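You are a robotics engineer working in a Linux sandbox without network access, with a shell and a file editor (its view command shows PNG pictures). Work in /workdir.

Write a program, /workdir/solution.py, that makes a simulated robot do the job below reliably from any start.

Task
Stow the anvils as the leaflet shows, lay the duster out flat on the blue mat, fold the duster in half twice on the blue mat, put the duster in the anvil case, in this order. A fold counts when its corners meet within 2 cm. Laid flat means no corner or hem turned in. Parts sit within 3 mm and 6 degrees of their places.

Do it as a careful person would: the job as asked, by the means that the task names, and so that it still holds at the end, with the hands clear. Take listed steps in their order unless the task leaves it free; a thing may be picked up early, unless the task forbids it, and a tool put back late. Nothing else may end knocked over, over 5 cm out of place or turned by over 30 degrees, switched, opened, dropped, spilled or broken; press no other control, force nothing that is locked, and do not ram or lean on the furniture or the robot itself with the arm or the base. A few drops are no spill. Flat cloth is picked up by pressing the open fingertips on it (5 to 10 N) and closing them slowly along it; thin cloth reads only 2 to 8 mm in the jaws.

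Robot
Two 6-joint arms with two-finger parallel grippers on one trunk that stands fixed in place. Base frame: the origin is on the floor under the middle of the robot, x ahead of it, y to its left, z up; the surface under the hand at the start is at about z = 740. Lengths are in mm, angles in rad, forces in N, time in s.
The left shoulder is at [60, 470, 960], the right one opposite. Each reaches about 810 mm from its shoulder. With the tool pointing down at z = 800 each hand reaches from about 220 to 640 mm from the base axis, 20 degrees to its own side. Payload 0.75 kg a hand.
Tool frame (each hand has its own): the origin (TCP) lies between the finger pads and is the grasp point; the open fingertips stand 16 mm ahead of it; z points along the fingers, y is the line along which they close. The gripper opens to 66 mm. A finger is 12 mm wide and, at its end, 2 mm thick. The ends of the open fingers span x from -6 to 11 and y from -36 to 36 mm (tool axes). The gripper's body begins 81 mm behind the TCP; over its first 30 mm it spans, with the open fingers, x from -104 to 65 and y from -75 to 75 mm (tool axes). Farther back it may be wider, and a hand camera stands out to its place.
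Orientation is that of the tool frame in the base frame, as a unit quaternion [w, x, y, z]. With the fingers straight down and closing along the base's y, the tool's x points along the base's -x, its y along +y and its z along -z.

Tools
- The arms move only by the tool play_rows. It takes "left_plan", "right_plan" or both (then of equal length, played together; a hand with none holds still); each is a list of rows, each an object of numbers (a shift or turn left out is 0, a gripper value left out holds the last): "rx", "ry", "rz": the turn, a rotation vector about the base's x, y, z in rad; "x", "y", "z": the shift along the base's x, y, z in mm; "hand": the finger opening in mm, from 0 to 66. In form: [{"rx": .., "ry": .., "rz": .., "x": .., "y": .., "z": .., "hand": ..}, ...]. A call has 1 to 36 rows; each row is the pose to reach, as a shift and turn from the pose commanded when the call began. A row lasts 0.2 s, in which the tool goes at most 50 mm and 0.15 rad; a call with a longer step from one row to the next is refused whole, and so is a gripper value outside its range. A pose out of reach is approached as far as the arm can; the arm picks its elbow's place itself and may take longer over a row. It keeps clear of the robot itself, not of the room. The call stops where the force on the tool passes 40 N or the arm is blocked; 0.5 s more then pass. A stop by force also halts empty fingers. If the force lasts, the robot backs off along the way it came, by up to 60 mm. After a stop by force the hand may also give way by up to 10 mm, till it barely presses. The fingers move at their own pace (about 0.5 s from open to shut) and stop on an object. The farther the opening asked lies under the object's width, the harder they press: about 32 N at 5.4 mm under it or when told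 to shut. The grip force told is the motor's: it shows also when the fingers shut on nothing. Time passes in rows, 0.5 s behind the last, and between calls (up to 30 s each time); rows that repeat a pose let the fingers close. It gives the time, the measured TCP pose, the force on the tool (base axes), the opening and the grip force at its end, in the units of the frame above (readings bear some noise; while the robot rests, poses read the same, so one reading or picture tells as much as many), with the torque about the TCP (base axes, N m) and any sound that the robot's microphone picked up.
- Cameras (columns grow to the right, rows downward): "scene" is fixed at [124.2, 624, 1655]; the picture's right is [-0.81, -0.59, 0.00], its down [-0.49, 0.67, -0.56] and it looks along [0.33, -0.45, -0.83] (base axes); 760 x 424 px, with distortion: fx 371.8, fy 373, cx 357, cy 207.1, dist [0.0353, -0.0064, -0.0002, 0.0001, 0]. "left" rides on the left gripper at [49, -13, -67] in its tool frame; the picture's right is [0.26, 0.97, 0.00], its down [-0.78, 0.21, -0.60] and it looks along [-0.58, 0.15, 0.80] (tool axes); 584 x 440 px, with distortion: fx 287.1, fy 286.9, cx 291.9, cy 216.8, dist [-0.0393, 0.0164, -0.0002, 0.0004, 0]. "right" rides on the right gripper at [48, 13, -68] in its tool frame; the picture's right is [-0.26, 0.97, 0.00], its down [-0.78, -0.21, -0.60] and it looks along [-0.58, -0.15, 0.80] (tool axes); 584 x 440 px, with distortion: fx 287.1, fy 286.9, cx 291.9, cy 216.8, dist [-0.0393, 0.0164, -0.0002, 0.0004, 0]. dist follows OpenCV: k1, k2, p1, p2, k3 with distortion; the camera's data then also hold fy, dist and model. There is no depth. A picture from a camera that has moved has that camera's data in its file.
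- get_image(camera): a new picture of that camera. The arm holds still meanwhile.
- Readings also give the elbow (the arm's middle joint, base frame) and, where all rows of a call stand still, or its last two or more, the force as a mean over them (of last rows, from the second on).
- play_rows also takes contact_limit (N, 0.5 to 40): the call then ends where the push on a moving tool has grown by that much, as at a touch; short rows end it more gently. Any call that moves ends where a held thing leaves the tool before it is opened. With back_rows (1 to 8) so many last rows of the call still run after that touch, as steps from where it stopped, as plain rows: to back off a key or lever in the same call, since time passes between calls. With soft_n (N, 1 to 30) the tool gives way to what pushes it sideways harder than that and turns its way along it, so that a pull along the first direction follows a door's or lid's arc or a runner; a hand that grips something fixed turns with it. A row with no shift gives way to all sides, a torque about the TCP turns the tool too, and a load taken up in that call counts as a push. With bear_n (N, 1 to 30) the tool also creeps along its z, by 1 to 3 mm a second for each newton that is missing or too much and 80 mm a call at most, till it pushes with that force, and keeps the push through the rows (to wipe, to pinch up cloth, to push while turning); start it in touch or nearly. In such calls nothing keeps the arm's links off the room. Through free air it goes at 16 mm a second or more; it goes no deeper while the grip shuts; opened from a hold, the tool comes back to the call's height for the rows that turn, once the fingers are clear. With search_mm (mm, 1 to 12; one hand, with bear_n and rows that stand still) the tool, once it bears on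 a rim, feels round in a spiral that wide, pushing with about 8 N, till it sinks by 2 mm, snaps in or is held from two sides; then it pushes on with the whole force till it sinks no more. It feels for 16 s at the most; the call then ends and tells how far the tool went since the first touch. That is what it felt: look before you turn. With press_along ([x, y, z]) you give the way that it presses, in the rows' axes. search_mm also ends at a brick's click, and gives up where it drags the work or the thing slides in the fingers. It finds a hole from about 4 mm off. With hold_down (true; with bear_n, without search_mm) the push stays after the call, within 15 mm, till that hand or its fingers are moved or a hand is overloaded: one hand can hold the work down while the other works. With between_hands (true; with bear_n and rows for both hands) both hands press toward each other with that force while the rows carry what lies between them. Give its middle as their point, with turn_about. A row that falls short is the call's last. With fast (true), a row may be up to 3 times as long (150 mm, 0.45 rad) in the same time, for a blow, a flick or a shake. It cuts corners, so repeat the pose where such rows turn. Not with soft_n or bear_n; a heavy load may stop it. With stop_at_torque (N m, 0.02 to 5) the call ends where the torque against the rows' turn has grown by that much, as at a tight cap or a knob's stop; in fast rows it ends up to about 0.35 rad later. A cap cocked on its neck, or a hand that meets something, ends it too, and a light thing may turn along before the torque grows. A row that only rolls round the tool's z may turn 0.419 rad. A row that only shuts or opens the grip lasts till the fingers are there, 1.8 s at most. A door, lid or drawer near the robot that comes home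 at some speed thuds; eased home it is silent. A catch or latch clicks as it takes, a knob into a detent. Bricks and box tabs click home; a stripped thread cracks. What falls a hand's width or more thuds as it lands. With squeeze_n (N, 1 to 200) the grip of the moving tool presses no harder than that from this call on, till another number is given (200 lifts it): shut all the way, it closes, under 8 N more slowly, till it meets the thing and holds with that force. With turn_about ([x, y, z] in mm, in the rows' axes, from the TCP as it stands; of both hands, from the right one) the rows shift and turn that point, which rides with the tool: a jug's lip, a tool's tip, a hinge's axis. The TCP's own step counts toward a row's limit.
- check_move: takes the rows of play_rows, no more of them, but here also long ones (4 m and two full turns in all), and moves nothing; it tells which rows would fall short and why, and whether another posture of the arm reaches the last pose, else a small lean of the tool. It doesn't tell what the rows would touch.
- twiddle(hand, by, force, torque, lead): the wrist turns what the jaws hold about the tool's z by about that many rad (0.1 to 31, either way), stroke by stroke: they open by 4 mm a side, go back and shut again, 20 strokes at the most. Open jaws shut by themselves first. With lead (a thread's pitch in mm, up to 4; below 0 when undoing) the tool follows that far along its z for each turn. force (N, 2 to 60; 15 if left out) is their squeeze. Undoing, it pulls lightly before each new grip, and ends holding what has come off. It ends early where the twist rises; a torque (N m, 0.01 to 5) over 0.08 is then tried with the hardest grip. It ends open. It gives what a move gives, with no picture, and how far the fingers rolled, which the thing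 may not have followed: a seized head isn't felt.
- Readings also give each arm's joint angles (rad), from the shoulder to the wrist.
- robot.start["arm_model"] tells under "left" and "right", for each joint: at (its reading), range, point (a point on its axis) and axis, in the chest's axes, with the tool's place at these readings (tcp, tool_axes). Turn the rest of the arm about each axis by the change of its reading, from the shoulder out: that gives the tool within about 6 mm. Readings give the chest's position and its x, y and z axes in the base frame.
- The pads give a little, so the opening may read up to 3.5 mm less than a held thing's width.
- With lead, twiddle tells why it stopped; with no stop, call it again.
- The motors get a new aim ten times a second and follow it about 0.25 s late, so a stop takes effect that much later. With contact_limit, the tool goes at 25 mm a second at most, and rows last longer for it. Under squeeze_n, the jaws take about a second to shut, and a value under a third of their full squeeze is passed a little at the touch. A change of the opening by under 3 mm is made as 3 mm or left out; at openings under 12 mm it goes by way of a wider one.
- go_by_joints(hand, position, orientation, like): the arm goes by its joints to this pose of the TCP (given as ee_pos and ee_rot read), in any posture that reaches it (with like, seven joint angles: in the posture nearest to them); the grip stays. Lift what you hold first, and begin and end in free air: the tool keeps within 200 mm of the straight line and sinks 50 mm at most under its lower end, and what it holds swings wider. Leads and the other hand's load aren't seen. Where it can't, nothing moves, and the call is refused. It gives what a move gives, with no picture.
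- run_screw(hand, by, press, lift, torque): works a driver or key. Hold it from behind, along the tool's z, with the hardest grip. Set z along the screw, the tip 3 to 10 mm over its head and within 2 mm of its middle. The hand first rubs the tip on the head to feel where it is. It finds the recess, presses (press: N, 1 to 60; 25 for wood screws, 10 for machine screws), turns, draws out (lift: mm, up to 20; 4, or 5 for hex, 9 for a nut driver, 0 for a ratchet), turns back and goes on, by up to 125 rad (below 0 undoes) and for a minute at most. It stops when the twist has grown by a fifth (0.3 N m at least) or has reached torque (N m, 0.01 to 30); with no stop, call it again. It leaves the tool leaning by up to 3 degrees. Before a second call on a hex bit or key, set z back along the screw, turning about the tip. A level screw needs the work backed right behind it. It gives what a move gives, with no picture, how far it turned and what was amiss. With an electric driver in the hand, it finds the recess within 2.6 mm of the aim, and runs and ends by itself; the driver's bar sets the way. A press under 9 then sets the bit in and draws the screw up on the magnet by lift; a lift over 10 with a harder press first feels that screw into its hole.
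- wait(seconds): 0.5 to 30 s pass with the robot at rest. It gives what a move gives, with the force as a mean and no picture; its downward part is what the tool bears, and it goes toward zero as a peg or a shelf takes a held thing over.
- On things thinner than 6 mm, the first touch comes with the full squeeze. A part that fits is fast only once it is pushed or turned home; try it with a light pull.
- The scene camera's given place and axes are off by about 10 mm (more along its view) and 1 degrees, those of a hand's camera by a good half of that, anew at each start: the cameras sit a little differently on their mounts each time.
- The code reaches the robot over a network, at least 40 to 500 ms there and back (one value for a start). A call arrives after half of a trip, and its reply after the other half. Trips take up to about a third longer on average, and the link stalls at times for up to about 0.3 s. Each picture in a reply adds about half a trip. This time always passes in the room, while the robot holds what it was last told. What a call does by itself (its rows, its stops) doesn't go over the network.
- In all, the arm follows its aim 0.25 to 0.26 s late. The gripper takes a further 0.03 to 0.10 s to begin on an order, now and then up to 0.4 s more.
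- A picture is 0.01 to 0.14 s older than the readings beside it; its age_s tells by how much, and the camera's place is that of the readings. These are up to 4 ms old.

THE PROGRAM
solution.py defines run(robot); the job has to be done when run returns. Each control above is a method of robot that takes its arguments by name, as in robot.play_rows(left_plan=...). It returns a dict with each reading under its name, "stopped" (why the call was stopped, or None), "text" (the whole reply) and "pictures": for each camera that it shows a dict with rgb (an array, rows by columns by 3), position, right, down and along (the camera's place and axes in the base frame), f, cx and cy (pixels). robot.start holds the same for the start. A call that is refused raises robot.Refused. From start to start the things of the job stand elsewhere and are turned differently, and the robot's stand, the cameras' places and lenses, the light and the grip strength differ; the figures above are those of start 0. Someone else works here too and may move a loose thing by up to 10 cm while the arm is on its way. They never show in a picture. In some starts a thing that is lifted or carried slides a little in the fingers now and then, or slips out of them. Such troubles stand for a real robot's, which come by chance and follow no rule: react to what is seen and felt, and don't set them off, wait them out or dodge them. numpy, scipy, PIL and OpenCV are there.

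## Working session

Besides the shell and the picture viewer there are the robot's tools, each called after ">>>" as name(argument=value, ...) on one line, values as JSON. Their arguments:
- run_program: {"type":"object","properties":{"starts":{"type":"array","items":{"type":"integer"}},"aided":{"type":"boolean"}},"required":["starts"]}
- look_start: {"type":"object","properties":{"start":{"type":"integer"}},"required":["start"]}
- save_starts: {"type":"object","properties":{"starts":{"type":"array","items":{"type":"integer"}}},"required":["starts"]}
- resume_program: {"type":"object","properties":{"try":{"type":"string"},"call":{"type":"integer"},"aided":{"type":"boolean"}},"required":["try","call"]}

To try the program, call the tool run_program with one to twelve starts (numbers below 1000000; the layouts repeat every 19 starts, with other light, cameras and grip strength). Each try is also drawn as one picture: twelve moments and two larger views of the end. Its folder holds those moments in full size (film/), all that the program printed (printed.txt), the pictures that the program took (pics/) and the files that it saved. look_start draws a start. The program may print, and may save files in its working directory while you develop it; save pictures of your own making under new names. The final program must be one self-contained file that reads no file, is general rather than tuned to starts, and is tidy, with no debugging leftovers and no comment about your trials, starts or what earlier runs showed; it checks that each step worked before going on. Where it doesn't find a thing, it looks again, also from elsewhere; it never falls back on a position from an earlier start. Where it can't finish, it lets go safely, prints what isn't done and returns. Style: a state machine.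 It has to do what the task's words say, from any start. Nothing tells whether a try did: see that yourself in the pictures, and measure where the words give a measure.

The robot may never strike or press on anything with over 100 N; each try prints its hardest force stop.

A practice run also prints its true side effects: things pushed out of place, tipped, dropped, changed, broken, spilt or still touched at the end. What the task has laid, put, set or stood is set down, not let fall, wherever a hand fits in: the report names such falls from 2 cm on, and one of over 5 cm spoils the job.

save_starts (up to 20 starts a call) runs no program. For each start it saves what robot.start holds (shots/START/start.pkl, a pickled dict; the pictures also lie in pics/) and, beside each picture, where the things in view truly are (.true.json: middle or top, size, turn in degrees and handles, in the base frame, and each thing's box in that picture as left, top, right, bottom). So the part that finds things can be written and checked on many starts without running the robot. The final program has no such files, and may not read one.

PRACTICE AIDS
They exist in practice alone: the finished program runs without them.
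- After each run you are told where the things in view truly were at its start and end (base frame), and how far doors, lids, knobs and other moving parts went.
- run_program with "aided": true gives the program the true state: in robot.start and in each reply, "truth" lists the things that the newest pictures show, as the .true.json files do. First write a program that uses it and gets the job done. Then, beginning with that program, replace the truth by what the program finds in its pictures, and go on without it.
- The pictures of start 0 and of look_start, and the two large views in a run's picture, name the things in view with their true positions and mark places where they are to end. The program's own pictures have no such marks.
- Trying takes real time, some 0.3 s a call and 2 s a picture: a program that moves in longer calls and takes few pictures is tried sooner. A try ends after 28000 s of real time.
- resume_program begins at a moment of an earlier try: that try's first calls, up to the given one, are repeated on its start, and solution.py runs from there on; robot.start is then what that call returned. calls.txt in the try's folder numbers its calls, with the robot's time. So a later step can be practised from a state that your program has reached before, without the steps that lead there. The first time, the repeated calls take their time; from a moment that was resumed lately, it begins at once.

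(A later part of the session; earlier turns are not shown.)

View /workdir/tmp/a.png

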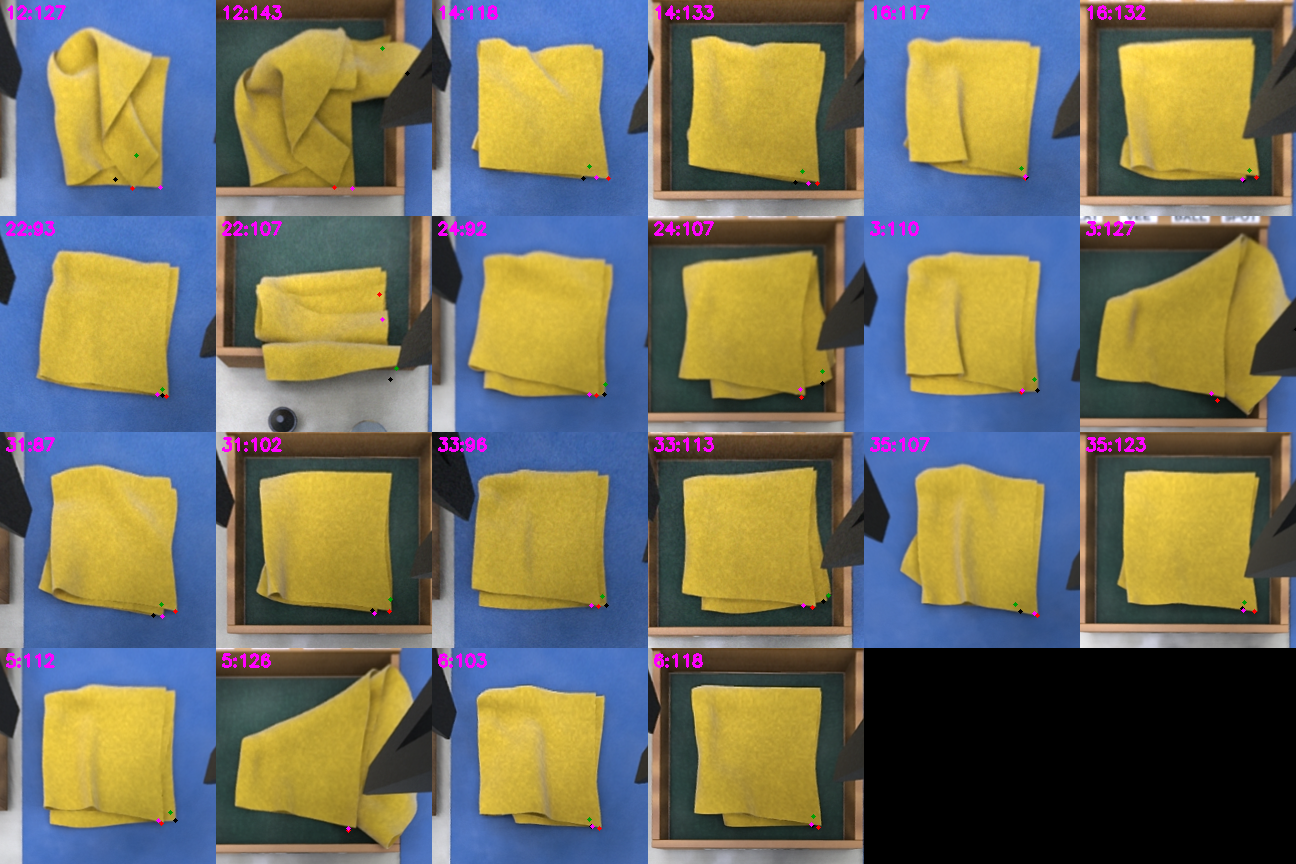

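```bash
cd /workdir; wc -l src/*.py dev/*.py; cat src/60_duster.py
```

```text
   159 src/10_head.py
   267 src/20_view.py
    59 src/25_outline.py
   154 src/27_anvil.py
   288 src/30_arm.py
   220 src/40_rig.py
   308 src/50_anvilwork.py
   116 src/55_tow.py
   342 src/60_duster.py
    66 src/70_job.py
    51 dev/a1.py
    29 dev/a2.py
    51 dev/adata.py
    37 dev/base0.py
    30 dev/c0.py
    91 dev/c2.py
    44 dev/c3.py
    20 dev/c4.py
    64 dev/c5.py
    41 dev/c6.py
    46 dev/c7.py
   133 dev/cl.py
    20 dev/e1.py
    36 dev/e10.py
    43 dev/e11.py
    35 dev/e12.py
    12 dev/e13.py
     5 dev/e14.py
     4 dev/e15.py
     5 dev/e16.py
    25 dev/e17.py
     5 dev/e18.py
    33 dev/e2.py
    30 dev/e3.py
    27 dev/e4.py
    16 dev/e5.py
    31 dev/e6.py
    32 dev/e7.py
    16 dev/e8.py
    47 dev/e9.py
    11 dev/ed.py
    91 dev/full.py
    10 dev/hang.py
    36 dev/kin.py
    24 dev/meet.py
    10 dev/off.py
    22 dev/pin.py
    71 dev/rec.py
    19 dev/res.py
    13 dev/setup.py
    20 dev/skew.py
    40 dev/util.py
  3405 total
def pinch_hold(arm, point, across, facing, tilt=0.0, lean=0.0):
    """A hold that closes along across, with both tips on the cloth, tilted as far as reach needs.

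    Of the two ways to turn the hand it takes the one nearer to the heading facing. With lean,
    the finger ahead along across stands higher than the other.
    """
    yaw = facing + wrap(heading(across) + np.pi / 2 - facing, np.pi)
    options = [(each, 0.0) for each in np.arange(tilt, 34 * DEG, DEG)]
    options += [(34 * DEG, share) for share in np.linspace(0, 1, 21)]
    for each, share in options:
        axes = turn(np.cross(across, UP) * lean) @ tool_axes(yaw, each)
        axes = turn(UP * share * wrap(arm.bearing(point) - yaw)) @ axes
        if arm.spare(point, axes) > 0 or tilt < 0:
            break
    return point, axes


def fold_line(firsts, seconds):
    """A point on the line that best mirrors some corners onto others, and the way across it."""
    firsts, seconds = np.array(firsts), np.array(seconds)
    middle = (firsts + seconds).mean(axis=0) / 2

    def miss(across):
        return (length(firsts - 2 * np.outer((firsts - middle) @ across, across) - seconds) ** 2).sum()

    angles = heading((seconds - firsts).sum(axis=0)) + np.linspace(-0.1, 0.1, 81)
    return middle, min(map(toward, angles), key=miss)


class DusterStates:
    """The states that lay out, fold and stow the duster. Each returns the next state."""

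    def __init__(self, rig, then):
        self.rig, self.then = rig, then
        self.left, self.right = (rig.arms[side] for side in SIDES)
        self.places = rig.calibration
        mat = self.places.mat
        # Off the robot's middle, where one arm can reach past the other.
        self.goal = np.array([mat[0] - 47, np.copysign(np.clip(abs(mat[1]), 70, 90), mat[1]), 0.0])
        self.towing = Towing(self.places, self.goal)
        self.middle = to_base(mat, (-20, -MAT_HALF - 60, MAT_TOP))
        self.outline = None
        self.stage = self.check_flat
        self.tows = 0
        self.holds = {}

    # Looking.

    def survey(self, z=MAT_TOP + 1, height=313.0):
        """Look at the duster from as many places as it takes to see all of its outline."""
        arm, other = (self.left, self.right) if self.middle[1] > -30 else (self.right, self.left)
        self.rig.park(other)
        outline, targets = Outline(self.places.mat, z), [self.middle]
        elsewhere = [to_base(self.places.mat, (0, y, z)) for y in (-300, 0, 150 * arm.sign)]
        for _ in range(6):
            point = at_height(targets[-1] + (-0.39 * height, 10 * arm.sign, 0), MAT_TOP + height)
            point[:2] = np.clip(point[0], 270, 480), arm.sign * max(arm.sign * point[1], -40)
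            self.rig.reach({arm: (point, tool_axes(-0.26 * arm.sign, -0.06))}, OPEN)
            outline.add(self.rig.look(arm))
            unseen = outline.points[outline.hidden] if outline.area > 4000 else np.array(elsewhere)
            if not len(unseen):
                break
            targets.append(unseen[cdist(unseen, targets).min(axis=1).argmax()])
        if outline.area < 4000:
            raise GiveUp("the duster is nowhere to be seen")
        self.outline, self.middle = outline, outline.middle()
        return outline.corners()

    def glance(self, arm, z=MAT_TOP + 1):
        """The part of the outline that a hand sees from just above its hold."""
        outline = Outline(self.places.mat, z).add(self.rig.look(arm))
        if outline.area < 1000:
            raise Hitch("the duster is not under the hand")
        return outline

    def place(self):
        """The open duster's x, y and yaw, from its left hem."""
        far, near = self.outline.corners()[:2]
        along = level(far - near)
        return np.r_[((far + near) / 2 + np.cross(along, UP) * CLOTH / 2)[:2], heading(along)]

    # Moving.

    def stroke(self, arm, start, end, step=10.0):
        """Slide the cloth under the shut fingertips from one point to another."""
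        start, end = at_height(start, MAT_TOP), at_height(end, MAT_TOP)
        trailing = -6 * DEG if arm.distance(end) > arm.distance(start) else 6 * DEG
        holds = {arm: (start, tool_axes(arm.bearing(start) - 0.3 * arm.sign, trailing))}
        self.rig.park(self.left if arm is self.right else self.right)
        self.rig.reach(moved(holds, UP * 50), 0)
        self.rig.touch(holds, 4.5)
        self.rig.carry(holds, moved(holds, end - start + 12 * unit(end - start)), step=step)
        self.rig.rise(holds, 50)

    def pinch(self, holds, lift):
        """Press the open fingertips on the cloth, shut and lift them; harder where they get nothing."""
        rig, gap = self.rig, max(arm.gap for arm in holds)
        self.holds = empty = holds
        for force in (5.0, 7.5, 10.0):
            with suppress(Slip):
                rig.touch(empty, force)
                rig.grip(empty, [0, 0])
                if not self.empty_holds():
                    rig.lift(moved(holds, lift))
            empty = self.empty_holds()
            if not empty:
                return moved(holds, lift)
            rig.grip(empty, [gap])
        raise Hitch("the fingers get no hold on the duster")

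    def empty_holds(self):
        return {arm: hold for arm, hold in self.holds.items() if arm.gap < 0.8}

    def take_hold(self, holds):
        self.holds = holds
        for arm in holds:
            arm.press = 0.0
        self.check_hold()

    def check_hold(self):
        if self.empty_holds():
            raise Hitch("the fingers hold no cloth")

    def release(self, gap=40.0):
        arms, self.holds = list(self.holds), {}
        self.rig.grip(arms, [gap])
        self.rig.rise(arms, 60)

    def drape(self, start, end, way, sweep):
        """Lift the held line till both halves hang, and sweep it along a way down to a point.

        Each stage of the sweep is how far back, how high and how far trailing the fingers are.
        """
        first, second = (point for point, _ in start.values())
        swing = turn(UP * wrap(heading(way) + np.pi / 2 - heading(first - second), np.pi))

        def stage(back, height, trail):
            middle = at_height(end, MAT_TOP + height) - way * back
            lean = turn(np.cross(UP, way) * trail * DEG)
            return self.rig.apart({
                arm: (middle + swing @ (point - (first + second) / 2), lean @ swing @ axes)
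                for arm, (point, axes) in start.items()
            })  # fmt: skip

        stages = [stage(*each) for each in sweep]
        self.rig.carry(start, self.rig.apart(moved(start, UP * (MAT_TOP + 140 - first[2]))), stages[0])
        self.rig.wait(1.0)
        self.check_hold()
        self.rig.carry(*stages, step=12)
        self.middle = at_height(end - way * CLOTH / 4, MAT_TOP)
        self.release()

    def let_go(self):
        """Lay back what is held after a hitch; returns the state to go on with."""
        holding = {arm: hold for arm, hold in self.holds.items() if arm.gap > 0.8}
        if holding:
            self.rig.line({arm: arm.tip_pose(*hold) for arm, hold in moved(self.holds, UP * 8).items()})
        if self.holds:
            self.release()
        low = [arm for arm in (self.left, self.right) if arm.tip()[2] < MAT_TOP + 45]
        if low:
            self.rig.rise(low, 60)
        return self.stage

    # Laying it flat.

    def lift_corners(self):
        """Carry the left corners over the mat's edge, so that the near one leads."""
        arm, (far, near) = self.right, self.outline.corners()[:2]
        along = level(far - near)
        inward = np.cross(along, UP)
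        lacks = -to_own(self.places.mat, (far, near))[:, 1] - MAT_HALF
        lifts = [(near + 30 * along, (V.get('lift', 75) + lacks[1]) * np.array([-0.4, 1, 0]))]
        if lacks[0] < lacks[1] + 25:
            lifts.insert(0, (far - 30 * along, (55 + lacks[0]) * np.array([-0.15, 1, 0])))

        def hold(hem):
            point = at_height(hem + 14 * inward, BENCH + 1)
            return {arm: pinch_hold(arm, point, inward, arm.bearing(point), lean=2.5 * DEG)}

        for hem, shift in lifts:
            self.rig.reach(moved(hold(hem), UP * 60), 40)
            holds = hold(self.glance(arm).edge(hem, -inward))
            lifted = self.pinch(holds, np.array([0, 5, 28]))
            path = 0.6 * shift + UP * 30, shift + UP * 8
            self.rig.carry(lifted, *(moved(holds, by) for by in path), step=10)
            self.release(56)
            self.middle = self.middle + shift / 2
        return self.check_flat

    def check_flat(self):
        corners, place = self.survey(), self.place()
        spans = length(corners[:2] - corners[2:]) / np.sqrt(2)
        if spans.min() < CLOTH - 8 and to_own(self.places.mat, corners)[:, 1].min() > BENCH_RIGHT + 20:
            return self.smooth_duster
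        off = (place[:2] - self.goal[:2]) * (1, np.sign(self.goal[1]))
        if length(off) > 15 or off[0] - off[1] > 10 or abs(place[2]) > 4 * DEG:
            return self.tow_duster
        return self.fold_once

    def tow_duster(self):
        place = self.place()
        stroke = self.towing.first_stroke(place, self.outline)
        if stroke is None:
            return self.lift_corners
        self.stroke(*stroke)
        self.middle = at_height(place + 0.8 * (stroke[2] - stroke[1]), MAT_TOP)
        return self.check_flat

    def smooth_duster(self):
        """Draw out the diagonal that a ruck shortens."""
        corners, options = self.outline.corners(), []
        for index, arm in product(range(4), (self.left, self.right)):
            span = corners[index] - corners[index - 2]
            start = corners[index] - 26 * level(span)
            end = start + level(span) * min(CLOTH * np.sqrt(2) - length(span) + 25, 90)
            inside = self.places.mat_depth(np.array([start, end])).min()
            if inside > 7 and arm.distance(end) < np.clip(arm.distance(start), 600, 700):
                options.append((length(span) - 0.02 * inside, arm, start, end))
        if not options:
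            return self.tow_duster
        self.stroke(*min(options, key=lambda option: option[0])[1:], step=7)
        return self.check_flat

    # Folding it.

    def fold_once(self):
        far_left, near_left, near_right, far_right = self.outline.corners()
        near, far = (self.right, self.left) if self.goal[1] > 0 else (self.left, self.right)
        middle, across = fold_line([far_right, near_right], [far_left, near_left])
        along, middle = np.cross(across, UP), at_height(middle, MAT_TOP)
        holds = {far: pinch_hold(far, middle + 124 * along, across, 0.0)}
        tilt = np.clip(np.arccos(-holds[far][1][2, 2]) - 4 * DEG, 8 * DEG, 22 * DEG)
        holds[near] = pinch_hold(near, middle - 122 * along, across, 0.0, tilt)
        self.rig.reach(moved(holds, UP * 60), 36)
        if not 8 < self.glance(far).depth(holds[far][0]) < 40:
            raise Hitch("the duster has moved")
        end = np.array([self.goal[0], 95 if self.goal[1] > 0 else -45, 0])
        sweep = (165, 146, 0), (135, 116, 0), (85, 72, 0), (35, 30, 0), (0, 9, 0)
        self.drape(self.pinch(holds, UP * 40), end, toward(np.pi / 2), sweep)
        self.stage = self.check_first_fold
        return self.stage

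    def check_first_fold(self):
        self.survey(MAT_TOP + 2)
        return self.fold_twice

    def fold_twice(self):
        """Raise both layers to a ridge by the hem; the other hand takes the ridge by the crease."""
        rig, left, right = self.rig, self.left, self.right
        far_left, near_left, near, far = self.outline.corners()
        middle, across = at_height((near + far) / 2, MAT_TOP), level(far_left - near_left)
        middle = middle + V.get('shift', 0) * across
        along = np.cross(across, UP)
        hem, crease = self.outline.edge(middle, along), self.outline.edge(middle, -along)
        tilts = np.array(V.get('tilts', (28, 33, 33))) * DEG

        def by_hem(edge):
            return {right: pinch_hold(right, edge - V.get('hem', 9) * along, across, np.pi / 2, tilts[0])}

        def by_ridge(inset, tilt):
            return {left: pinch_hold(left, crease + inset * along + UP * V.get('hover', 4), across, -np.pi / 2, tilt)}

        inset, gap, height = V.get('crease', 34), V.get('gap', 42), V.get('tent', 42)
        rig.reach(moved(by_hem(hem) | by_ridge(inset, tilts[1]), UP * 45), 38)
        closer = self.glance(right).edge(hem, along)
        if length(closer - hem) > 10:
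            raise Hitch("the duster has moved")
        self.pinch(by_hem(closer), UP * height - along * height**2 / 280)
        for inset in (inset, inset + 6):
            rig.grip([left], [gap])
            rig.lift(by_ridge(inset, tilts[1]))
            rig.grip([left], [0, 0])
            if left.gap > 2.2:
                break
            gap += 8
        self.take_hold(by_hem(closer) | by_ridge(inset, tilts[2]))
        level_holds = moved(self.holds, UP * (height + 10))
        rig.lift(level_holds)
        wall = to_base(self.places.case, (-85, -CASE_HALF, 0))
        end = np.array([V.get('end', 505), min(np.clip((hem + crease)[1] / 2, -10, 50), wall[1] - 130), 0])
        edge = to_own(self.places.mat, end)[0] - BENCH_FRONT
        sweep = (edge + 30, 150, 15), (edge + 30, 90, 15), (edge + 5, 55, 15), (edge - 30, 26, 15), (25, 18, 15), (0, V.get('land', 9), 12)
        self.drape(level_holds, end, toward(self.places.mat[2]), sweep)
        self.stage = self.check_second_fold
        return self.stage

    def check_second_fold(self):
        self.middle[1] = max(self.middle[1], -25)
        self.survey(MAT_TOP + 6, 190)
        return self.stow_duster

    # Putting it away.

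    def stow_duster(self):
        """Gather the closed left edge against one finger, and draw the duster over the case's wall."""
        arm, rig, case = self.left, self.rig, self.places.case
        yaw, deep, wide = self.outline.yaw(), V.get('deep', 38), V.get('wide', 50)
        outward, middle = toward(yaw + np.pi / 2), self.middle - V.get('off', 4) * toward(yaw)

        def hold(point, axes, gap):
            way = axes[:, 1] * np.sign(axes[:, 1] @ outward)
            lean = turn(np.cross(UP, way) * min(V.get('thick', 5.0) / gap, V.get('lean', 0.3)))
            return {arm: (point + way * gap - lean @ way * gap / 2, lean @ axes)}

        def slide_fingers(point, axes, gaps):
            rig.follow({arm: [arm.tip_pose(*hold(point, axes, max(gap, 6))[arm]) for gap in gaps]}, gaps)

        def inner(outline):
            return at_height(outline.edge(middle, outward) - deep * outward, MAT_TOP + 1)

        point = inner(self.outline)
        _, axes = pinch_hold(arm, point + 10 * outward, -outward, 0.0)
        rig.park(self.right)
        rig.reach(moved(hold(point, axes, wide), UP * 60), wide)
        closer = inner(self.glance(arm, MAT_TOP + 7))
        if length(closer - point) > 15:
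            raise Hitch("the duster has moved")
        rig.touch(hold(closer, axes, wide), V.get('press', 4.0))
        slide_fingers(closer, axes, [*range(wide - 5, 5, -5), 0, 0])
        holds = hold(closer, axes, 6)
        self.take_hold(holds)

        axes = turn(UP * (case[2] - yaw)) @ axes
        start, over = to_own(case, closer)[1], WALL_TOP + V.get('over', 14)
        path = [(start + 35, over), (-60, over), (-5, WALL_TOP), (76 - deep, FELT_TOP + 10)]
        points = [to_base(case, (-40, y, z)) for y, z in path]
        stages = [hold(point, axes, 6) for point in points]
        rig.carry(holds, moved(holds, UP * 20 + 6 * outward), *stages[:2], step=12)
        self.check_hold()
        rig.carry(*stages[1:], step=12)
        slide_fingers(points[-1], axes, [14, 20, 26, 32])
        self.holds, self.stage = {}, self.check_stowed
        rig.rise([arm], 90)
        return self.stage

    def check_stowed(self):
        self.middle = to_base(self.places.case, (-37, 0, FELT_TOP))
        self.survey(FELT_TOP + 6, 190)
        return self.then
```

```bash
cd /workdir; cat src/10_head.py src/40_rig.py src/70_job.py
```

```text
"""Stow four anvils in their case, lay the duster flat, fold it twice and put it in the case.

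The job is a state machine (class Job). Under it lie:
  View         one picture of a hand camera, with its colours sorted into classes
  Outline      the duster's outline from above, pieced together from views
  Anvil        an anvil's shape at a pose, which can be fitted to the edges in a view
  Arm          kinematics of one arm, with its errors, sag and friction
  Calibration  a Kalman filter for the arms' errors and the places of mat and case
  Rig          moving and looking
Lengths are in mm, angles in rad, forces in N; places are in the base frame.
"""

from collections import Counter
from contextlib import suppress
from functools import cached_property
from itertools import product

import cv2
import numpy as np
from scipy import ndimage
from scipy.spatial.distance import cdist
from scipy.spatial.transform import Rotation

SIDES = ("left", "right")
DEG = np.pi / 180
UP = np.array([0.0, 0.0, 1.0])
ORIGIN = (np.zeros(3), np.eye(3))

# The gripper, in its tool frame.
OPEN = 66.0
TIP = np.array([4.0, 0.0, 16.0])
GRIPPER_BOXES = (
    ((-35, -54, -135), (35, 54, -78)),
    ((-104, -22, -135), (-35, 22, -96)),
    ((33, -28, -92), (65, 28, -60)),
    ((-30, -30, -215), (30, 30, -135)),
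)
PLATFORM = ((-300, -700, 0), (200, 700, 830))

# The bench and the things on it. The case's own x runs from its front wall to its holes.
BENCH = 740.0
MAT_HALF = 200.0
MAT_TOP = BENCH + 2.0
CASE_BACK, CASE_HALF = 138.0, 104.0
CASE_WALL = 8.0
BLOCK_FRONT = 58.0
BLOCK_TOP = BENCH + 40.0
WALL_TOP = BENCH + 36.0
FELT_TOP = BENCH + 8.0
HOLE_X, HOLE_RADIUS = 100.0, 9.8
HOLE_Y = {"flat": 75.0, "vee": 22.0, "ball": -28.0, "spot": -76.0}
CASE_BOXES = (
    ((-CASE_BACK, -CASE_HALF, 0), (CASE_WALL - CASE_BACK, CASE_HALF, WALL_TOP)),
    ((-CASE_BACK, -CASE_HALF, 0), (CASE_BACK, CASE_WALL - CASE_HALF, WALL_TOP)),
    ((-CASE_BACK, CASE_HALF - CASE_WALL, 0), (CASE_BACK, CASE_HALF, WALL_TOP)),
    ((BLOCK_FRONT, -CASE_HALF, 0), (CASE_BACK, CASE_HALF, BLOCK_TOP)),
)
SHANK, SHANK_RADIUS, VEE_HALF = 24.0, 9.0, 11.7
CLOTH = 283.0
# The bench's front edge and right end, from the middle of the mat.
BENCH_FRONT, BENCH_RIGHT = -230.0, -452.0

# Colour classes of a picture, as bits.
PALE, BLUE, WOOD, FELT, YELLOW, DARK, LIT = 1, 2, 4, 8, 16, 32, 64


class GiveUp(Exception):
    """The job can't be finished."""


class Hitch(Exception):
    """A step went wrong, and can be tried again after letting go and looking."""


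class Slip(Hitch):
    """A held thing has left the fingers."""


# ---------------------------------------------------------------- geometry


def turn(vector):
    """The rotation matrix of a rotation vector."""
    return cv2.Rodrigues(np.asarray(vector, float))[0]


def turn_of(matrix):
    """The rotation vector of a rotation matrix."""
    return Rotation.from_matrix(matrix).as_rotvec()


def unit(vector):
    return vector / (np.linalg.norm(vector, axis=-1, keepdims=True) + 1e-12)


def length(vector):
    return np.linalg.norm(vector, axis=-1)


def heading(vector):
    return float(np.arctan2(vector[1], vector[0]))


def toward(angle):
    return np.array([np.cos(angle), np.sin(angle), 0.0])


def wrap(angle, period=2 * np.pi):
    return (angle + period / 2) % period - period / 2


def at_height(point, z):
    return np.array([point[0], point[1], z], float)


def level(vector):
    """A vector's level direction."""
    return unit(at_height(vector, 0))


def moved(holds, shift):
    """Poses, by arm, all shifted alike."""
    return {arm: (point + shift, axes) for arm, (point, axes) in holds.items()}


def tool_axes(yaw, tilt=0.0):
    """Fingers down, swung out by tilt toward the heading yaw, and closing across it."""
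    return turn(UP * yaw) @ turn([0, -tilt, 0]) @ np.diag([-1.0, 1.0, -1.0])


def between(start, end, share):
    """The pose at a share of the way from one pose to another."""
    axes = turn(turn_of(end[1] @ start[1].T) * share) @ start[1]
    return start[0] + (end[0] - start[0]) * share, axes


def rows_between(start, end, shift, angle):
    """How many rows of at most this shift and angle lead from one pose to another."""
    return max(length(end[0] - start[0]) / shift, length(turn_of(end[1] @ start[1].T)) / angle)


def box_points(low, high, step=18.0):
    spans = [np.linspace(*ends, 2 + int((ends[1] - ends[0]) / step)) for ends in zip(low, high)]
    return np.reshape(np.meshgrid(*spans), (3, -1)).T


def box_distance(points, low, high):
    return length(points - np.clip(points, low, high))


def to_base(place, points):
    """Points of a thing's own frame in the base frame; place is its x, y and yaw."""
    return np.asarray(points, float) @ turn(UP * place[2]).T + at_height(place, 0)


def to_own(place, points):
    return (np.asarray(points, float) - at_height(place, 0)) @ turn(UP * place[2])


class Rig:
    """Moves the hands to true poses and takes calibrated pictures."""

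    def __init__(self, robot):
        self.robot = robot
        self.calibration = Calibration(robot.start)
        self.arms = self.calibration.arms
        self.white = {}
        self.matched = 0

    def picture(self, camera):
        view = View(self.robot.get_image(camera=camera)["pictures"][camera], self.white.get(camera))
        self.white[camera] = view.white
        return view

    def look(self, arm):
        view = self.picture(arm.side)
        self.matched = self.calibration.update(arm.side, view)
        return view

    def take(self, reply):
        for arm in self.arms.values():
            arm.read(reply)
        return reply

    def wait(self, seconds):
        self.take(self.robot.wait(seconds=seconds))

    def play(self, paths, gaps=None, **options):
        """Play equally long lists of joint readings, by arm."""
        steps, last = [], {arm: arm.aim for arm in paths}
        for index, readings in enumerate(zip(*paths.values())):
            aims = {arm: arm.command(joints) for arm, joints in zip(paths, readings)}
            parts = 1 + int(max(rows_between(last[arm], aims[arm], 48, 0.145) for arm in paths))
            for share in np.arange(1, parts + 1) / parts:
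                poses = {arm: between(last[arm], aims[arm], share) for arm in paths}
                steps.append((poses, gaps[index] if np.ndim(gaps) else gaps))
            last = aims
        for first in range(0, len(steps), 36):
            plans = {arm.side + "_plan": [] for arm in paths}
            for poses, gap in steps[first : first + 36]:
                for arm, (place, axes) in poses.items():
                    change = np.r_[place - arm.aim[0], turn_of(axes @ arm.aim[1].T)]
                    row = dict(zip(("x", "y", "z", "rx", "ry", "rz"), change.tolist()))
                    if gap is not None:
                        row["hand"] = float(gap)
                    plans[arm.side + "_plan"].append(row)
            reply = self.take(self.robot.play_rows(**plans, **options))
            if reply["stopped"] or "out of reach" in reply["text"]:
                for arm in paths:
                    arm.lose_aim()
                reason = reply["stopped"] or "a move fell short"
                raise Slip(reason) if "left the tool" in reason else Hitch(reason)
            for arm in paths:
                arm.aim = poses[arm]

    @staticmethod
    def shares(rows):
        """How much of a move is done after each row: steady, then easing to a stop."""
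        steps = np.r_[np.ones(max(0, int(np.ceil(rows - 1.0)))), 0.65, 0.3, 0.1]
        return np.cumsum(steps) / steps.sum()

    def swing(self, goals, gap=None):
        """Go to joint readings, by arm, with all joints turning evenly."""
        rows = 0.0
        for arm, joints in goals.items():
            poses = [arm.pose(stage) for stage in np.linspace(arm.goal, joints, 9)]
            rows = max(rows, *(8 * rows_between(*pair, 38, 0.12) for pair in zip(poses, poses[1:])))
        shares = np.r_[0.3 / max(rows, 1.0) * 0.6, self.shares(rows)]
        paths = {arm: arm.goal + np.outer(shares, goals[arm] - arm.goal) for arm in goals}
        self.play(paths, gap)

    def room(self, readings, gap=50.0, as_read=False):
        """How near the arms are to each other at readings, by arm."""
        (first, radii), (second, others) = (arm.body(readings[arm], gap, as_read) for arm in readings)
        return (cdist(first, second) - radii[:, None] - others).min()

    def clearance(self, plan):
        """How near the arms come to each other on a list of swings, at each of their stages."""
        now, gaps = {arm: arm.goal for arm in self.arms.values()}, []
        for goals in plan:
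            for stage in zip(*(np.linspace(now[arm], goals.get(arm, now[arm]), 12) for arm in now)):
                gaps.append(self.room(dict(zip(now, stage))))
            now.update(goals)
        return gaps

    def apart(self, holds):
        """Two holds, with the hands leaned to their sides till the robot takes them to be clear."""
        for lean in np.arange(0, 21, 4) * DEG:
            leaned = {
                arm: (point, turn([-lean * arm.sign, 0, 0]) @ axes) for arm, (point, axes) in holds.items()
            }
            if self.room(self.readings(leaned), 4.0, as_read=True) > 28:
                break
        return leaned

    def rest(self, arm):
        """The readings at which an arm is out of the other's way."""
        point = np.array([320.0, 300 * arm.sign, 1030.0])
        return arm.solve(*arm.tip_pose(point, tool_axes(-0.6 * arm.sign)))

    def go(self, goals, gap=None):
        """Swing to readings, by arm, in an order that keeps the arms clear of each other."""
        plans = [[goals]]
        for aside in (False, True):
            for first, second in (self.arms.values(), reversed(self.arms.values())):
                turns = [{arm: goals[arm]} for arm in (first, second) if arm in goals]
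                plans.append([{second: self.rest(second)}] * aside + turns)
        for plan in plans:
            gaps = self.clearance(plan)
            if gaps[-1] > 8 and min(gaps) > min(30, gaps[0] - 4, gaps[-1] - 4):
                break
        else:
            raise Hitch("the arms are in each other's way")
        for step in plan:
            self.swing(step, gap)
        for arm, joints in goals.items():
            if not arm.aim_known:
                self.take_aim(arm, joints)

    def line(self, goals, gap=None, step=20.0, **options):
        """Go straight to true poses, by arm, by at most step a row."""
        starts = {arm: arm.pose(arm.goal) for arm in goals}
        shares = self.shares(max(rows_between(starts[arm], goals[arm], step, 0.08) for arm in goals))
        poses = {arm: [between(starts[arm], goals[arm], share) for share in shares] for arm in goals}
        self.follow(poses, gap, **options)

    def follow(self, poses, gaps=None, **options):
        """Play equally long lists of true poses, by arm."""
        paths = {}
        for arm in poses:
            path = [arm.goal]
            for pose in poses[arm]:
                path.append(arm.solve(*pose, seed=path[-1]))
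                if path[-1] is None:
                    raise Hitch(f"a pose is out of the {arm.side} arm's reach")
            paths[arm] = path[1:]
        self.play(paths, gaps, **options)

    def grip(self, arms, gaps, **options):
        """Move only the fingers, one opening a row."""
        self.play({arm: [arm.goal] * len(gaps) for arm in arms}, gaps, **options)

    def take_aim(self, arm, joints):
        """Go to readings in free air by an absolute command, so that the command is known."""
        place, axes = arm.command(joints)
        reply = self.robot.go_by_joints(
            hand=arm.side,
            position=place.tolist(),
            orientation=np.roll(Rotation.from_matrix(axes).as_quat(), 1).tolist(),
            like=np.insert(joints, 2, 0.0).tolist(),
        )
        arm.aim, arm.aim_known = (place, axes), True
        if self.take(reply)["stopped"]:
            arm.lose_aim()

    @staticmethod
    def readings(holds):
        """The joint readings for holds, by arm: points for the fingertips with the tools' axes."""
        goals = {arm: arm.solve(*arm.tip_pose(*hold)) for arm, hold in holds.items()}
        if any(joints is None for joints in goals.values()):
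            raise Hitch("a hold is out of reach")
        return goals

    def reach(self, holds, gap=None):
        self.go(self.readings(holds), gap)

    def park(self, *arms):
        goals = {arm: self.rest(arm) for arm in arms}
        if any(abs(arm.goal - joints).max() > 0.01 for arm, joints in goals.items()):
            self.go(goals, OPEN)

    def carry(self, *stages, step=20.0, gap=None):
        """Lead the fingertips through a list of holds, from the first, at which they are."""
        legs = [
            1e-6 + max(rows_between(start[arm], end[arm], step, 0.09) for arm in start)
            for start, end in zip(stages, stages[1:])
        ]
        ends, poses = np.cumsum(legs), {arm: [] for arm in stages[0]}
        for done in self.shares(ends[-1]) * ends[-1]:
            leg = min(np.searchsorted(ends, done), len(legs) - 1)
            share = 1 - (ends[leg] - done) / legs[leg]
            for arm, path in poses.items():
                path.append(arm.tip_pose(*between(stages[leg][arm], stages[leg + 1][arm], share)))
        self.follow(poses, gap)

    def lift(self, holds, step=10.0):
        """Stop pressing, and go straight to holds."""
        for arm in holds:
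            arm.press = 0.0
        self.line({arm: arm.tip_pose(*hold) for arm, hold in holds.items()}, step=step)

    def rise(self, arms, height, step=20.0):
        """Move the hands straight up; a stretched arm leans its tool to do so."""
        holds = {}
        for arm in arms:
            arm.press = 0.0
            place, axes = arm.pose(arm.goal)
            holds[arm] = (place + axes @ TIP, axes)
        self.carry(holds, moved(holds, UP * height), step=step)

    def touch(self, holds, force):
        """Lower the fingertips to holds on a surface, till they press on it with this force."""

        def pose(arm, height):
            return arm.tip_pose(*moved(holds, UP * height)[arm])

        for arm in holds:
            arm.press = 2.0
        self.line({arm: pose(arm, 2.0) for arm in holds}, step=10)
        for height in (1.0, 0.0, -1.0, -2.0, -3.0):
            lacks = {arm: force + Arm.FRICTION - arm.force[2] for arm in holds}
            weak = [arm for arm in holds if lacks[arm] > 1]
            if not weak:
                break
            for arm in weak:
                arm.press += min(lacks[arm], force + 2)
            self.follow({arm: [pose(arm, height)] for arm in weak})


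# ---------------------------------------------------------------- the job


class Job:
    """The state machine. A state is a method that does one step and returns the next state."""

    MOST_VISITS, MOST_HITCHES = 24, 10

    def __init__(self, robot):
        self.robot, self.rig = robot, Rig(robot)
        self.anvils = self.duster = self.part = None

    def get_bearings(self):
        """Find the mat and the case, and learn the arms' errors by looking at them."""
        rig, places = self.rig, self.rig.calibration
        views = {name: View(picture) for name, picture in self.robot.start["pictures"].items()}
        rig.white = {name: view.white for name, view in views.items()}
        for side in SIDES:
            places.fit_mount(side, views[side])
        mat = [(BLUE, MAT_TOP, -MAT_HALF, MAT_HALF, MAT_HALF)]
        case = [(FELT, FELT_TOP, -130, 56, 95), (WOOD, BLOCK_TOP, BLOCK_FRONT, CASE_BACK, CASE_HALF)]
        for name, parts in (("mat", mat), ("case", case)):
            place, _ = locate(views.values(), parts)
            if place is None:
                raise GiveUp(f"the {name} is nowhere to be seen")
            places.set_place(name, place)
        for side, arm in rig.arms.items():
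            places.update(side, views[side])
        for arm in rig.arms.values():
            high = np.array([330, places.mat[1] / 2 + 230 * arm.sign, 1100])
            rig.take_aim(arm, arm.solve(high, tool_axes(-0.4 * arm.sign, -0.2)))
            rig.look(arm)
        for arm in reversed(rig.arms.values()):
            low = np.array([450, places.mat[1] * 0.3 + 120 * arm.sign, 920])
            rig.go({arm: arm.solve(low, tool_axes(-0.1 * arm.sign, 0.15))})
            rig.look(arm)
            rig.park(rig.arms["right"])
        self.part = self.anvils = AnvilStates(rig, then=self.turn_to_duster)
        return self.anvils.find_anvil

    def turn_to_duster(self):
        self.part = self.duster = DusterStates(self.rig, then=None)
        return self.duster.check_flat

    def run(self):
        state, visits, hitches = self.get_bearings, Counter(), 0
        try:
            while state:
                visits[state] += 1
                if visits[state] > self.MOST_VISITS:
                    raise GiveUp(f"the step {state.__name__} doesn't succeed")
                try:
                    state = state()
                except (Hitch, self.robot.Refused) as hitch:
                    print(f"Hitch in {state.__name__}: {hitch}")
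                    hitches += 1
                    if hitches > self.MOST_HITCHES or not self.part:
                        raise GiveUp(hitch) from hitch
                    state = self.part.let_go
        except GiveUp as reason:
            print(f"Stopped: {reason}.")
        self.rig.park(*self.rig.arms.values())


def run(robot):
    Job(robot).run()
```

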